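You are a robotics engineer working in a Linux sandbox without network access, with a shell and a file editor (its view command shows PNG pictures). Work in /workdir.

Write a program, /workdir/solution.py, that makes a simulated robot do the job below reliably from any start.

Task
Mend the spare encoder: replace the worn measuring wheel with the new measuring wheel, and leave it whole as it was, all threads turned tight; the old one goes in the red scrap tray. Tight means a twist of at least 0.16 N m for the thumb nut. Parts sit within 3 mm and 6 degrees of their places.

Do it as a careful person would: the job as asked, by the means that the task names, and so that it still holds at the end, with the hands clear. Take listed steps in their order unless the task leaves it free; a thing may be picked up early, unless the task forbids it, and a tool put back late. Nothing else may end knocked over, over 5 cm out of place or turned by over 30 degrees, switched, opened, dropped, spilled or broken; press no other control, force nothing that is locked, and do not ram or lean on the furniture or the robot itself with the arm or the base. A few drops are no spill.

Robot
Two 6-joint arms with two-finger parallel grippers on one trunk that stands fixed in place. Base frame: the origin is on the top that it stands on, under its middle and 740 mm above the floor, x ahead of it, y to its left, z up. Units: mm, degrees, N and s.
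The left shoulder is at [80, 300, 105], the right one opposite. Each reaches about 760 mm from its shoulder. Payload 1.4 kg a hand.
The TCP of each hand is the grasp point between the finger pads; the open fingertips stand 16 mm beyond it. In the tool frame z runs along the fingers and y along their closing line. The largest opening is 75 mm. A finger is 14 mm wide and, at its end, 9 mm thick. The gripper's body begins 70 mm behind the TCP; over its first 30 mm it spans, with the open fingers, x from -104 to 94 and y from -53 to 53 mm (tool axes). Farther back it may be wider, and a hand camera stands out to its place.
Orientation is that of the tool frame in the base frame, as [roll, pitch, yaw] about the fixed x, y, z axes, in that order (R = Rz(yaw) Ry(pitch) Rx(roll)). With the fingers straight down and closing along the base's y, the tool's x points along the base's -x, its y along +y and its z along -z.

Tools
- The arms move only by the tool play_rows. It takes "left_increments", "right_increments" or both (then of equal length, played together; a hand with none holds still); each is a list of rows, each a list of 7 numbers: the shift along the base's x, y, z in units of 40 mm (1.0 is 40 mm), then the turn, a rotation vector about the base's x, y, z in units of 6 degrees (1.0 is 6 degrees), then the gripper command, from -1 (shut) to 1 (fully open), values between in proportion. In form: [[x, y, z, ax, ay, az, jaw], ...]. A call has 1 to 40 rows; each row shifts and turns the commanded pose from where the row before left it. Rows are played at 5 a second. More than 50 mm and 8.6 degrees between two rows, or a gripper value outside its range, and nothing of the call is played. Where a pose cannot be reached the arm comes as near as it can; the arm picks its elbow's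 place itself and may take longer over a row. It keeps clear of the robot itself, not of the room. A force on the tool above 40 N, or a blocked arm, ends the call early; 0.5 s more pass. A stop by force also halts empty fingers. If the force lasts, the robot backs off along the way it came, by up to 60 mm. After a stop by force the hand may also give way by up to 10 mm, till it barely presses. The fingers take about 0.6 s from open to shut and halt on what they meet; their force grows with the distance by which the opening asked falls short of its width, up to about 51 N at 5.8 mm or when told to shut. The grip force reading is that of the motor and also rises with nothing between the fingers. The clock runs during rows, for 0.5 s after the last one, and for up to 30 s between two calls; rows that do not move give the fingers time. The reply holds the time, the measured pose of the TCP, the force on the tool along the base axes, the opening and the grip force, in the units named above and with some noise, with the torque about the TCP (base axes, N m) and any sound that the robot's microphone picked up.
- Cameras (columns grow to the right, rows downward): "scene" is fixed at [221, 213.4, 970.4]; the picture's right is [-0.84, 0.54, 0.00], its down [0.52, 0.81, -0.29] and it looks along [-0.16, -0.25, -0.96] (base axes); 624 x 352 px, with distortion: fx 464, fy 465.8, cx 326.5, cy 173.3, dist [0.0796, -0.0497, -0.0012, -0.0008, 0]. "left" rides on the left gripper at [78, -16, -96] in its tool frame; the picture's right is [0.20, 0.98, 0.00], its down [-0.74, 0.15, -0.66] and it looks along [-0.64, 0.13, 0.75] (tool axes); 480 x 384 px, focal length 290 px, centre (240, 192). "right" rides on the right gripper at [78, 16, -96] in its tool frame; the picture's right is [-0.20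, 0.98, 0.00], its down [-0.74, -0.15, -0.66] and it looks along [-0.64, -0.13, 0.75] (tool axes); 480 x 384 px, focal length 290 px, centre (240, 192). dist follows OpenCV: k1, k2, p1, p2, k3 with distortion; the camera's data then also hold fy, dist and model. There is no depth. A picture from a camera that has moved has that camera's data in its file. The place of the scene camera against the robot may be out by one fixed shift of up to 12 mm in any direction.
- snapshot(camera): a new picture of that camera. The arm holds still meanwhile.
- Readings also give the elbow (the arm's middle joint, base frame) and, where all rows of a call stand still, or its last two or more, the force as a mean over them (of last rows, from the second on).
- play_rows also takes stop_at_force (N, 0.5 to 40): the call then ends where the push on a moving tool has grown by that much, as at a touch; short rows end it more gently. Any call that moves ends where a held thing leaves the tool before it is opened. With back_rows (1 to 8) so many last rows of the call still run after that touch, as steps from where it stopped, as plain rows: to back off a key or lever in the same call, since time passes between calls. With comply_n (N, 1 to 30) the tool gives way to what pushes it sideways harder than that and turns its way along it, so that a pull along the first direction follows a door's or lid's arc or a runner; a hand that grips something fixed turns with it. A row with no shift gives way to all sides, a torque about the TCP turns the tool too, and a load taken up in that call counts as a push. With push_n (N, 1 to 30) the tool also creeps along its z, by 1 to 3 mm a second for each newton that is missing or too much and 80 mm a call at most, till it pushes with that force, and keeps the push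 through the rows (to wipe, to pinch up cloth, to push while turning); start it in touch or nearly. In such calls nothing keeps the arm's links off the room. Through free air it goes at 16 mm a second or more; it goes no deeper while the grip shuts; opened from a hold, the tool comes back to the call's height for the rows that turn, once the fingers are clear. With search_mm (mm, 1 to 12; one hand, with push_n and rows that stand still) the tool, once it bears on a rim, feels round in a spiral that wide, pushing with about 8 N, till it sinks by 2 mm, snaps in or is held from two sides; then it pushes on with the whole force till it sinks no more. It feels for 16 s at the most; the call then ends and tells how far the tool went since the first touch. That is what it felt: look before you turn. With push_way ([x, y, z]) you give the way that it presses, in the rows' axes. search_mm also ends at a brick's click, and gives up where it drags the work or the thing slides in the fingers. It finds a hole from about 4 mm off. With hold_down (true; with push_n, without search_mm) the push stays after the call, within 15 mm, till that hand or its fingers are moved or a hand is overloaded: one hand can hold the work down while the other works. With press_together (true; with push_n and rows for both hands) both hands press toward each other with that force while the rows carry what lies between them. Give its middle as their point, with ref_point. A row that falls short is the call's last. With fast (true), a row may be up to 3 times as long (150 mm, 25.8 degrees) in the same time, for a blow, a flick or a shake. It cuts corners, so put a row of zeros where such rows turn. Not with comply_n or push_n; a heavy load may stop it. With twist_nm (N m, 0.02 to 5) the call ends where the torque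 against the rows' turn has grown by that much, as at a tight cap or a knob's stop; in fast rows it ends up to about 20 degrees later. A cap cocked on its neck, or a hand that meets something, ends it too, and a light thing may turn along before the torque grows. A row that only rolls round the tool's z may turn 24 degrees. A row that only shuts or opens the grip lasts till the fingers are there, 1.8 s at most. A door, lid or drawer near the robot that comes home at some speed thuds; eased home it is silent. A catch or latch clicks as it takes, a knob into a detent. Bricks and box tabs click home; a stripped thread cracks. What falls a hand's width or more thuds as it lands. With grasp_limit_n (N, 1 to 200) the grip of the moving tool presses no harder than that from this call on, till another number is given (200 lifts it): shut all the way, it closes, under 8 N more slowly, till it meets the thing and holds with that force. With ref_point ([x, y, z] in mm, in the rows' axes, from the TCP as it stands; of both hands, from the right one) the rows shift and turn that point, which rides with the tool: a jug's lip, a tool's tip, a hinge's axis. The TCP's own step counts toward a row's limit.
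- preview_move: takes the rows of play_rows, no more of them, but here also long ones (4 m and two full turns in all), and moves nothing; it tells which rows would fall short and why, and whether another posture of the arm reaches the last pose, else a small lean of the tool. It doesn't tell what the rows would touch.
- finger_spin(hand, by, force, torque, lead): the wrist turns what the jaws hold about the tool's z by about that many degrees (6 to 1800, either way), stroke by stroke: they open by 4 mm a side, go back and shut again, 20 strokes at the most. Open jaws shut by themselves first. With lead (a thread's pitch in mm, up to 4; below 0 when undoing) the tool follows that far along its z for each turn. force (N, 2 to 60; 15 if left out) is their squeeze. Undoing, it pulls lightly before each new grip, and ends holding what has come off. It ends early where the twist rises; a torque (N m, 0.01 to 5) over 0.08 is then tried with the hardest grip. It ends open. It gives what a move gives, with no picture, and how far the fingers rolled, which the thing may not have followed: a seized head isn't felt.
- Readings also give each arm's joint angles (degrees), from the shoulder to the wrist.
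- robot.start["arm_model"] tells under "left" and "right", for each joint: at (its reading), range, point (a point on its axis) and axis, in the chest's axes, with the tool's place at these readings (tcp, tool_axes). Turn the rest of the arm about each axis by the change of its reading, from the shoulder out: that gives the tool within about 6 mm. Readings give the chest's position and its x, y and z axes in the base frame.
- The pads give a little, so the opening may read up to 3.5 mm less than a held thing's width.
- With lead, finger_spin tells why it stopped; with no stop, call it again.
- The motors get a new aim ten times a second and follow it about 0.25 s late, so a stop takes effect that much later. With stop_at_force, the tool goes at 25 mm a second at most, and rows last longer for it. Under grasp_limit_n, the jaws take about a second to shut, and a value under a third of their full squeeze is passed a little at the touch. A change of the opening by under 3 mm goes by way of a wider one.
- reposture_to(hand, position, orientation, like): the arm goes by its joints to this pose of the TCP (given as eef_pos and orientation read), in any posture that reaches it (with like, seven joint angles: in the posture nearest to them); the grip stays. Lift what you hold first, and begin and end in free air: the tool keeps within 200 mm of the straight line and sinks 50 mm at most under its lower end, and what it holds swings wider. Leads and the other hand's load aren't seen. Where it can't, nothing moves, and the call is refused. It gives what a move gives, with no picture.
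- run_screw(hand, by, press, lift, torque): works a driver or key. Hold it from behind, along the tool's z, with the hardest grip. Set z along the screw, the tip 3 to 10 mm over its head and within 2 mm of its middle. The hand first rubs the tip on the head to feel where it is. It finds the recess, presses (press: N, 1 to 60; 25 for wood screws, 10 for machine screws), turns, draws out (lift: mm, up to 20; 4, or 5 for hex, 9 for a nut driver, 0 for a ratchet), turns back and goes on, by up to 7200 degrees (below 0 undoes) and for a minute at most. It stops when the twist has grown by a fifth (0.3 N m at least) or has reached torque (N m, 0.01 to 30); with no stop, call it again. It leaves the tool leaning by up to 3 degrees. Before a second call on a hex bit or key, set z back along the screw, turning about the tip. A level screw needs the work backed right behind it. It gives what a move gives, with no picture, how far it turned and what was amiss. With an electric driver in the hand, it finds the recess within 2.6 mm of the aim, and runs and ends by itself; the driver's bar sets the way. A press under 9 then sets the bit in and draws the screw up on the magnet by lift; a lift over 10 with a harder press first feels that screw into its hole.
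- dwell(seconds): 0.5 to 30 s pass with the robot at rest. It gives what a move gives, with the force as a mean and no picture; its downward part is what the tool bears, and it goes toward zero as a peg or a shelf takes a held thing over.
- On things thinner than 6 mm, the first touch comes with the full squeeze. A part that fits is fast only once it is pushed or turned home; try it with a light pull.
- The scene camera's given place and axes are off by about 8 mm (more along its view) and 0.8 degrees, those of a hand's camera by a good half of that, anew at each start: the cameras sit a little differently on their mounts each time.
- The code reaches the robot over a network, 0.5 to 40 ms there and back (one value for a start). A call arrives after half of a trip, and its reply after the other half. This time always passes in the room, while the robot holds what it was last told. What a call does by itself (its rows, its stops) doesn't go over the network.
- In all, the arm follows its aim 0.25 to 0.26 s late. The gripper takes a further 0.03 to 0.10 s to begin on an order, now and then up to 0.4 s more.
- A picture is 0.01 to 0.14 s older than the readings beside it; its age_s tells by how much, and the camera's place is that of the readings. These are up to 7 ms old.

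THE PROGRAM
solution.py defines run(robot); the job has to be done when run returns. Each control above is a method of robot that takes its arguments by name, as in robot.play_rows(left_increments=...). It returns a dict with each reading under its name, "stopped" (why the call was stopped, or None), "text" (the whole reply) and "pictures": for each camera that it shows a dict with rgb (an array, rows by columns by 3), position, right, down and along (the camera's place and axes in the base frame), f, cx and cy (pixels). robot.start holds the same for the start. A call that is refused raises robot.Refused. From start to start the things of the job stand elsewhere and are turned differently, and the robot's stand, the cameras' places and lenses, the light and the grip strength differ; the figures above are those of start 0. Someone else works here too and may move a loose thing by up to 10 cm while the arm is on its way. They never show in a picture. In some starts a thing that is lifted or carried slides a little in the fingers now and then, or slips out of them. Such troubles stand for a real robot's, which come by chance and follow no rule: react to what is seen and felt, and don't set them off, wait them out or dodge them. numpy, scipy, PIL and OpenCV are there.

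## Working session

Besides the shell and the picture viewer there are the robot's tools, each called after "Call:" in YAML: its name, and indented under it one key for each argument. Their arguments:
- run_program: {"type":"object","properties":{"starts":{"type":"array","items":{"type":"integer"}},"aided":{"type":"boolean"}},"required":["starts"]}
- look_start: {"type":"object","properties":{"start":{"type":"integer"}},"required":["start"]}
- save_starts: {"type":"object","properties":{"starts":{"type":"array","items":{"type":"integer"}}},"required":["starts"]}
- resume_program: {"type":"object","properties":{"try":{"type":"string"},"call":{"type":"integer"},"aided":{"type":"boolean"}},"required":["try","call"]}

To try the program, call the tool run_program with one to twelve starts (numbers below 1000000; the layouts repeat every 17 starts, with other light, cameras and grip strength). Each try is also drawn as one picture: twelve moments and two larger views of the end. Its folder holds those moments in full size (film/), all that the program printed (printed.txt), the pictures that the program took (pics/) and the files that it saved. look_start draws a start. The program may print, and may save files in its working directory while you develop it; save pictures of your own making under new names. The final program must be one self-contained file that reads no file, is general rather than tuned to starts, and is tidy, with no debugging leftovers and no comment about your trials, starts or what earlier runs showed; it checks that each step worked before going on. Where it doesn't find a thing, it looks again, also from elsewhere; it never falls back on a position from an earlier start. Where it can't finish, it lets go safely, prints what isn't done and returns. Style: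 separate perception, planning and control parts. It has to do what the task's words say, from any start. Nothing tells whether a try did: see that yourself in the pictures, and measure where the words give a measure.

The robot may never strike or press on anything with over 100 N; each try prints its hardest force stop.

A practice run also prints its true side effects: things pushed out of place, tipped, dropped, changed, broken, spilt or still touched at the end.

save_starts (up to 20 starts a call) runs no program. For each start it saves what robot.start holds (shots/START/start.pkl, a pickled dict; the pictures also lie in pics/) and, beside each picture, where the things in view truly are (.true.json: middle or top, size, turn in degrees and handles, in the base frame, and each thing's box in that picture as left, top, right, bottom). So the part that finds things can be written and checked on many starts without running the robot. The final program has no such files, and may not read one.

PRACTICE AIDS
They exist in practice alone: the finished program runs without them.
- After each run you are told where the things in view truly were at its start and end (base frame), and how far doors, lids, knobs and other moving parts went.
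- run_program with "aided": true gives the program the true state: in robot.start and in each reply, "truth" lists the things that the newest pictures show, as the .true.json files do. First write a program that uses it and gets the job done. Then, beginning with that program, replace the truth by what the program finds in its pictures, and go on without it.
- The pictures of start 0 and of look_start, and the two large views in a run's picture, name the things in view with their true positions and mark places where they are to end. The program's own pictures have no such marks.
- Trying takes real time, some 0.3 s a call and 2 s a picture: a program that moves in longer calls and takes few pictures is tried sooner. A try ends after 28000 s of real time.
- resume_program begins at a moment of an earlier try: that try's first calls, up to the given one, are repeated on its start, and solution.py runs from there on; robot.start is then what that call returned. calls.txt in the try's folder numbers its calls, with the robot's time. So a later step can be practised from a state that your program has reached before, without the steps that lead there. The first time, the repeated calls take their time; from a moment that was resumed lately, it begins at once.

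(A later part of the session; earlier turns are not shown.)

Call:
run_program:
  starts: [621,622,623,627,628,629,630,631,632,642,643,659]

```text
start 621: the program ran to its end; ended at 681 s after 387 calls; force stops 0; side effects: none; picture: runs/083_start621/film.png
truly, at the start (base frame, mm): new measuring wheel middle [191.0, 211.0, 12.0], turned -37.0 degrees; thumb nut middle [130.0, 30.0, 111.0], turned -90.0 degrees; worn measuring wheel middle [130.0, 30.0, 78.0], turned -90.0 degrees; red scrap tray top [222.0, -174.0, 4.0], turned -104.0 degrees; scrap tray middle [222.0, -174.0, 14.0], turned -104.0 degrees
truly, at the end (base frame, mm): new measuring wheel middle [130.0, 30.0, 78.0], turned -89.0 degrees; clamp washer middle [129.0, 30.0, 95.0], turned -96.0 degrees; thumb nut middle [130.0, 30.0, 111.0], turned 27.0 degrees; worn measuring wheel middle [218.0, -178.0, 16.0], turned -111.0 degrees; red scrap tray top [222.0, -174.0, 4.0], turned -104.0 degrees; scrap tray middle [222.0, -174.0, 14.0], turned -104.0 degrees
Setback: the new wheel is not where it was.
Done: the new wheel is on, the thumb nut is tight and the worn wheel is in the tray.

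start 622: the program ran to its end; ended at 675 s after 393 calls; force stops 0; side effects: none; picture: runs/083_start622/film.png
truly, at the start (base frame, mm): new measuring wheel middle [165.0, 234.0, 12.0], turned -79.0 degrees; thumb nut middle [130.0, 30.0, 111.0], turned -90.0 degrees; worn measuring wheel middle [130.0, 30.0, 78.0], turned -90.0 degrees; red scrap tray top [239.0, -118.0, 4.0], turned -91.0 degrees; scrap tray middle [239.0, -118.0, 14.0], turned -91.0 degrees
truly, at the end (base frame, mm): new measuring wheel middle [130.0, 30.0, 78.0], turned -151.0 degrees; clamp washer middle [131.0, 30.0, 95.0], turned -101.0 degrees; thumb nut middle [130.0, 30.0, 111.0], turned 8.0 degrees; worn measuring wheel middle [236.0, -121.0, 16.0], turned -105.0 degrees; red scrap tray top [239.0, -118.0, 4.0], turned -91.0 degrees; scrap tray middle [239.0, -118.0, 14.0], turned -91.0 degrees
Done: the new wheel is on, the thumb nut is tight and the worn wheel is in the tray.

start 623: the program ran to its end; ended at 660 s after 392 calls; force stops 0; side effects: none; picture: runs/083_start623/film.png
truly, at the start (base frame, mm): new measuring wheel middle [217.0, 192.0, 12.0], turned -105.0 degrees; thumb nut middle [130.0, 30.0, 111.0], turned -90.0 degrees; worn measuring wheel middle [130.0, 30.0, 78.0], turned -90.0 degrees; red scrap tray top [222.0, -135.0, 4.0], turned -84.0 degrees; scrap tray middle [222.0, -135.0, 14.0], turned -84.0 degrees
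truly, at the end (base frame, mm): new measuring wheel middle [130.0, 30.0, 78.0], turned -89.0 degrees; clamp washer middle [129.0, 30.0, 95.0], turned -100.0 degrees; thumb nut middle [130.0, 30.0, 111.0], turned 30.0 degrees; worn measuring wheel middle [218.0, -140.0, 16.0], turned -104.0 degrees; red scrap tray top [222.0, -135.0, 4.0], turned -84.0 degrees; scrap tray middle [222.0, -135.0, 14.0], turned -84.0 degrees
Done: the new wheel is on, the thumb nut is tight and the worn wheel is in the tray.

start 627: the program ran to its end; ended at 649 s after 392 calls; force stops 0; side effects: none; picture: runs/083_start627/film.png
truly, at the start (base frame, mm): new measuring wheel middle [101.0, 147.0, 12.0], turned -67.0 degrees; clamp washer middle [130.0, 30.0, 95.0], turned -90.0 degrees; thumb nut middle [130.0, 30.0, 111.0], turned -90.0 degrees; worn measuring wheel middle [130.0, 30.0, 78.0], turned -90.0 degrees; red scrap tray top [219.0, -177.0, 4.0], turned -58.0 degrees; scrap tray middle [219.0, -177.0, 14.0], turned -58.0 degrees
truly, at the end (base frame, mm): new measuring wheel middle [130.0, 30.0, 78.0], turned -90.0 degrees; clamp washer middle [129.0, 30.0, 95.0], turned -99.0 degrees; thumb nut middle [130.0, 30.0, 111.0], turned 24.0 degrees; worn measuring wheel middle [217.0, -182.0, 16.0], turned -110.0 degrees; red scrap tray top [219.0, -177.0, 4.0], turned -58.0 degrees; scrap tray middle [219.0, -177.0, 14.0], turned -58.0 degrees
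Done: the new wheel is on, the thumb nut is tight and the worn wheel is in the tray.

start 628: the program ran to its end; ended at 690 s after 408 calls; force stops 0; side effects: none; picture: runs/083_start628/film.png
truly, at the start (base frame, mm): new measuring wheel middle [45.0, 153.0, 12.0], turned -36.0 degrees; thumb nut middle [130.0, 30.0, 111.0], turned -90.0 degrees; worn measuring wheel middle [130.0, 30.0, 78.0], turned -90.0 degrees; red scrap tray top [167.0, -160.0, 4.0], turned -97.0 degrees; scrap tray middle [167.0, -160.0, 14.0], turned -97.0 degrees
truly, at the end (base frame, mm): new measuring wheel middle [130.0, 30.0, 78.0], turned 89.0 degrees; clamp washer middle [130.0, 29.0, 95.0], turned -97.0 degrees; thumb nut middle [130.0, 30.0, 111.0], turned 26.0 degrees; worn measuring wheel middle [164.0, -167.0, 16.0], turned -140.0 degrees; red scrap tray top [167.0, -160.0, 4.0], turned -97.0 degrees; scrap tray middle [167.0, -160.0, 14.0], turned -97.0 degrees
Setback: the new wheel is not where it was.
Done: the new wheel is on, the thumb nut is tight and the worn wheel is in the tray.

start 629: the program ran to its end; ended at 671 s after 387 calls; force stops 0; side effects: none; picture: runs/083_start629/film.png
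truly, at the start (base frame, mm): new measuring wheel middle [151.0, 184.0, 12.0], turned -57.0 degrees; thumb nut middle [130.0, 30.0, 111.0], turned -90.0 degrees; worn measuring wheel middle [130.0, 30.0, 78.0], turned -90.0 degrees; red scrap tray top [245.0, -165.0, 4.0], turned -91.0 degrees; scrap tray middle [245.0, -165.0, 14.0], turned -91.0 degrees
truly, at the end (base frame, mm): new measuring wheel middle [130.0, 30.0, 78.0], turned -33.0 degrees; clamp washer middle [130.0, 30.0, 95.0], turned -97.0 degrees; thumb nut middle [130.0, 30.0, 111.0], turned 29.0 degrees; worn measuring wheel middle [238.0, -168.0, 16.0], turned -115.0 degrees; red scrap tray top [245.0, -165.0, 4.0], turned -91.0 degrees; scrap tray middle [245.0, -165.0, 14.0], turned -91.0 degrees
Done: the new wheel is on, the thumb nut is tight and the worn wheel is in the tray.

start 630: the program ran to its end; ended at 671 s after 393 calls; force stops 0; side effects: none; picture: runs/083_start630/film.png
truly, at the start (base frame, mm): new measuring wheel middle [198.0, 184.0, 12.0], turned -65.0 degrees; thumb nut middle [130.0, 30.0, 111.0], turned -90.0 degrees; worn measuring wheel middle [130.0, 30.0, 78.0], turned -90.0 degrees; red scrap tray top [190.0, -190.0, 4.0], turned -103.0 degrees; scrap tray middle [190.0, -190.0, 14.0], turned -103.0 degrees
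truly, at the end (base frame, mm): new measuring wheel middle [130.0, 30.0, 78.0], turned -29.0 degrees; clamp washer middle [130.0, 31.0, 95.0], turned -105.0 degrees; thumb nut middle [130.0, 30.0, 111.0], turned 5.0 degrees; worn measuring wheel middle [188.0, -195.0, 16.0], turned -155.0 degrees; red scrap tray top [190.0, -190.0, 4.0], turned -103.0 degrees; scrap tray middle [190.0, -190.0, 14.0], turned -103.0 degrees
Done: the new wheel is on, the thumb nut is tight and the worn wheel is in the tray.

start 631: the program ran to its end; ended at 635 s after 383 calls; force stops 0; side effects: none; picture: runs/083_start631/film.png
truly, at the start (base frame, mm): new measuring wheel middle [172.0, 182.0, 12.0], turned -63.0 degrees; thumb nut middle [130.0, 30.0, 111.0], turned -90.0 degrees; worn measuring wheel middle [130.0, 30.0, 78.0], turned -90.0 degrees; red scrap tray top [228.0, -104.0, 4.0], turned -117.0 degrees; scrap tray middle [228.0, -104.0, 14.0], turned -117.0 degrees
truly, at the end (base frame, mm): new measuring wheel middle [130.0, 30.0, 78.0], turned -30.0 degrees; clamp washer middle [129.0, 30.0, 95.0], turned -96.0 degrees; thumb nut middle [130.0, 30.0, 111.0], turned 26.0 degrees; worn measuring wheel middle [228.0, -107.0, 16.0], turned -100.0 degrees; red scrap tray top [228.0, -104.0, 4.0], turned -117.0 degrees; scrap tray middle [228.0, -104.0, 14.0], turned -117.0 degrees
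Done: the new wheel is on, the thumb nut is tight and the worn wheel is in the tray.

start 632: the program ran to its end; ended at 654 s after 386 calls; force stops 0; side effects: none; picture: runs/083_start632/film.png
truly, at the start (base frame, mm): new measuring wheel middle [-1.0, 140.0, 12.0], turned -55.0 degrees; thumb nut middle [130.0, 30.0, 111.0], turned -90.0 degrees; worn measuring wheel middle [130.0, 30.0, 78.0], turned -90.0 degrees; red scrap tray top [108.0, -138.0, 4.0], turned -98.0 degrees; scrap tray middle [108.0, -138.0, 14.0], turned -98.0 degrees
truly, at the end (base frame, mm): new measuring wheel middle [130.0, 30.0, 78.0], turned 89.0 degrees; clamp washer middle [130.0, 31.0, 95.0], turned -97.0 degrees; thumb nut middle [130.0, 30.0, 111.0], turned 27.0 degrees; worn measuring wheel middle [110.0, -141.0, 16.0], turned -124.0 degrees; red scrap tray top [108.0, -138.0, 4.0], turned -98.0 degrees; scrap tray middle [108.0, -138.0, 14.0], turned -98.0 degrees
Done: the new wheel is on, the thumb nut is tight and the worn wheel is in the tray.

start 642: the program ran to its end; ended at 750 s after 442 calls; force stops 0; side effects: none; picture: runs/083_start642/film.png
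truly, at the start (base frame, mm): new measuring wheel middle [14.0, 150.0, 12.0], turned -34.0 degrees; thumb nut middle [130.0, 30.0, 111.0], turned -90.0 degrees; worn measuring wheel middle [130.0, 30.0, 78.0], turned -90.0 degrees; red scrap tray top [229.0, -109.0, 4.0], turned -109.0 degrees; scrap tray middle [229.0, -109.0, 14.0], turned -109.0 degrees
truly, at the end (base frame, mm): new measuring wheel middle [130.0, 30.0, 78.0], turned 30.0 degrees; clamp washer middle [130.0, 31.0, 95.0], turned -101.0 degrees; thumb nut middle [130.0, 30.0, 111.0], turned 24.0 degrees; worn measuring wheel middle [226.0, -115.0, 16.0], turned -101.0 degrees; red scrap tray top [229.0, -109.0, 4.0], turned -109.0 degrees; scrap tray middle [229.0, -109.0, 14.0], turned -109.0 degrees
Done: the new wheel is on, the thumb nut is tight and the worn wheel is in the tray.

start 643: the program ran to its end; ended at 673 s after 383 calls; force stops 0; side effects: none; picture: runs/083_start643/film.png
truly, at the start (base frame, mm): new measuring wheel middle [12.0, 148.0, 12.0], turned -97.0 degrees; clamp washer middle [130.0, 30.0, 95.0], turned -90.0 degrees; thumb nut middle [130.0, 30.0, 111.0], turned -90.0 degrees; worn measuring wheel middle [130.0, 30.0, 78.0], turned -90.0 degrees; red scrap tray top [172.0, -127.0, 4.0], turned -69.0 degrees; scrap tray middle [172.0, -127.0, 14.0], turned -69.0 degrees
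truly, at the end (base frame, mm): new measuring wheel middle [130.0, 30.0, 78.0], turned 30.0 degrees; clamp washer middle [130.0, 31.0, 95.0], turned -97.0 degrees; thumb nut middle [130.0, 30.0, 111.0], turned 29.0 degrees; worn measuring wheel middle [170.0, -132.0, 16.0], turned -93.0 degrees; red scrap tray top [172.0, -127.0, 4.0], turned -69.0 degrees; scrap tray middle [172.0, -127.0, 14.0], turned -69.0 degrees
Done: the new wheel is on, the thumb nut is tight and the worn wheel is in the tray.

start 659: the program ran to its end; ended at 765 s after 491 calls; force stops 0; side effects: none; picture: runs/083_start659/film.png
truly, at the start (base frame, mm): new measuring wheel middle [14.0, 150.0, 12.0], turned -34.0 degrees; thumb nut middle [130.0, 30.0, 111.0], turned -90.0 degrees; worn measuring wheel middle [130.0, 30.0, 78.0], turned -90.0 degrees; red scrap tray top [229.0, -109.0, 4.0], turned -109.0 degrees; scrap tray middle [229.0, -109.0, 14.0], turned -109.0 degrees
truly, at the end (base frame, mm): new measuring wheel middle [130.0, 30.0, 78.0], turned 30.0 degrees; clamp washer middle [129.0, 30.0, 95.0], turned -99.0 degrees; thumb nut middle [130.0, 30.0, 111.0], turned 27.0 degrees; worn measuring wheel middle [227.0, -114.0, 16.0], turned -101.0 degrees; red scrap tray top [229.0, -109.0, 4.0], turned -109.0 degrees; scrap tray middle [229.0, -109.0, 14.0], turned -109.0 degrees
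Done: the new wheel is on, the thumb nut is tight and the worn wheel is in the tray.
```

View /workdir/runs/083_start659/film.png

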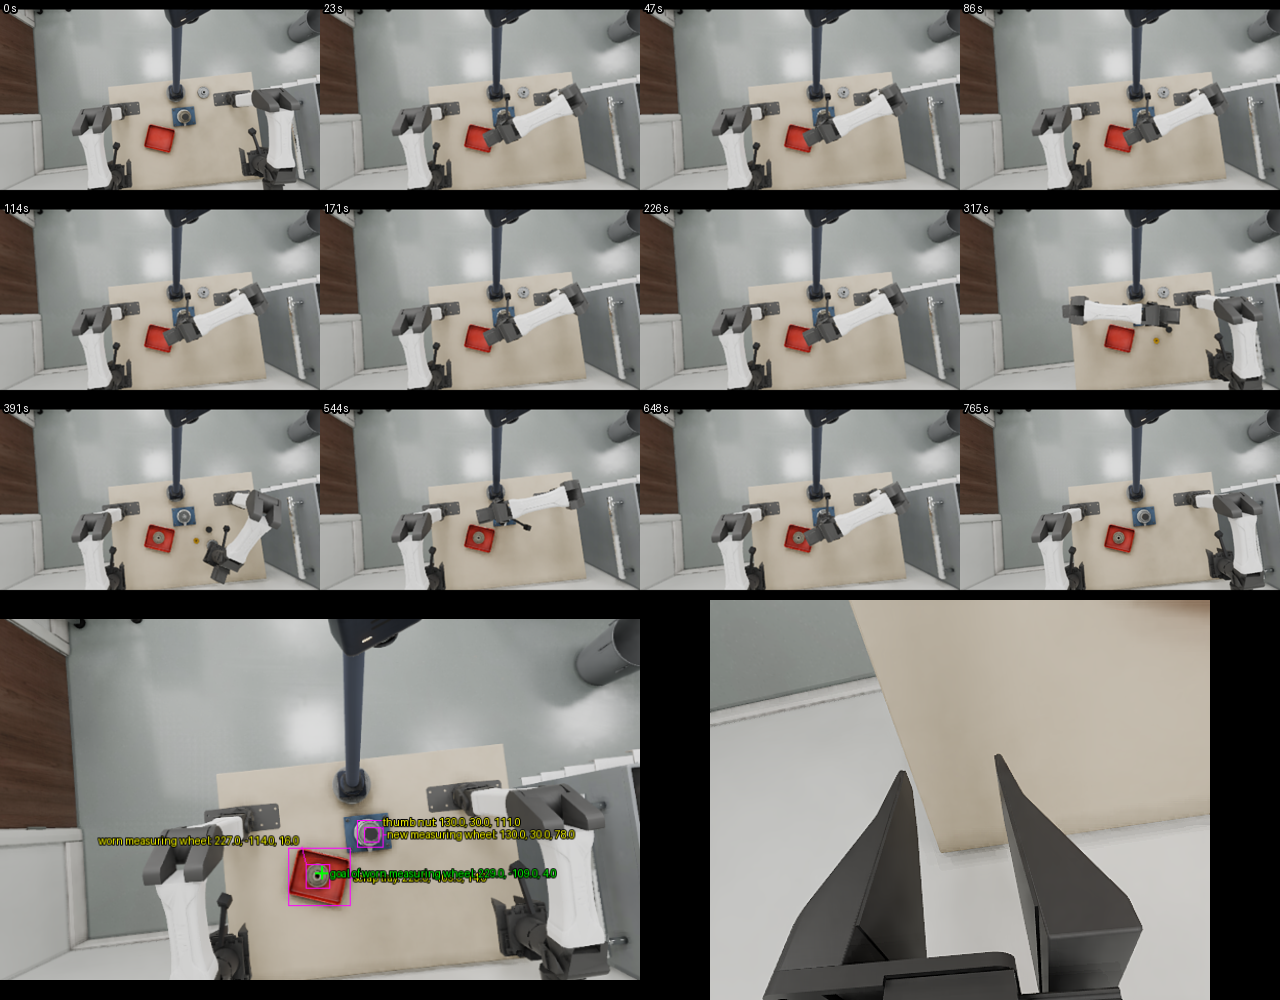

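```bash
cd /workdir && cmp solution.py final_v5.py && cmp solution.py runs/083_start659/solution.py && echo "final file = tested file"; grep -nE "DEBUG|truth|open\(|pickle|imwrite|trial|start [0-9]" solution.py; grep -n "print(" solution.py; awk 'length>120' solution.py | wc -l; cat runs/079_*/printed.txt runs/083_*/printed.txt | grep Setback | sort | uniq -c; grep -l "slipped" runs/079_*/printed.txt runs/083_*/printed.txt; grep -l "not where" runs/079_*/printed.txt runs/083_*/printed.txt | wc -l
```

```text
final file = tested file
2035:                print(f"Setback: {reason}.")
2051:                print(f"The {self.hand.side} hand could not be cleared: {reason}.")
2064:        print(f"Stopped: {reason}.  Not done:", "; ".join(f"{verb} the {part.name}" for verb, _, part in steps))
2067:        print("Done: the new wheel is on, the thumb nut is tight and the worn wheel is in the tray.")
0
      1 Setback: the fingers did not get down to the new wheel.
      1 Setback: the fingers did not get down to the washer.
      2 Setback: the new wheel is not where it was.
      1 Setback: the new wheel slipped out of the fingers.
      6 Setback: the thumb nut is not where it was.
      3 Setback: the washer is not where it was.
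      3 Setback: the washer slipped out of the fingers.
runs/079_start618/printed.txt
runs/079_start626/printed.txt
8
```

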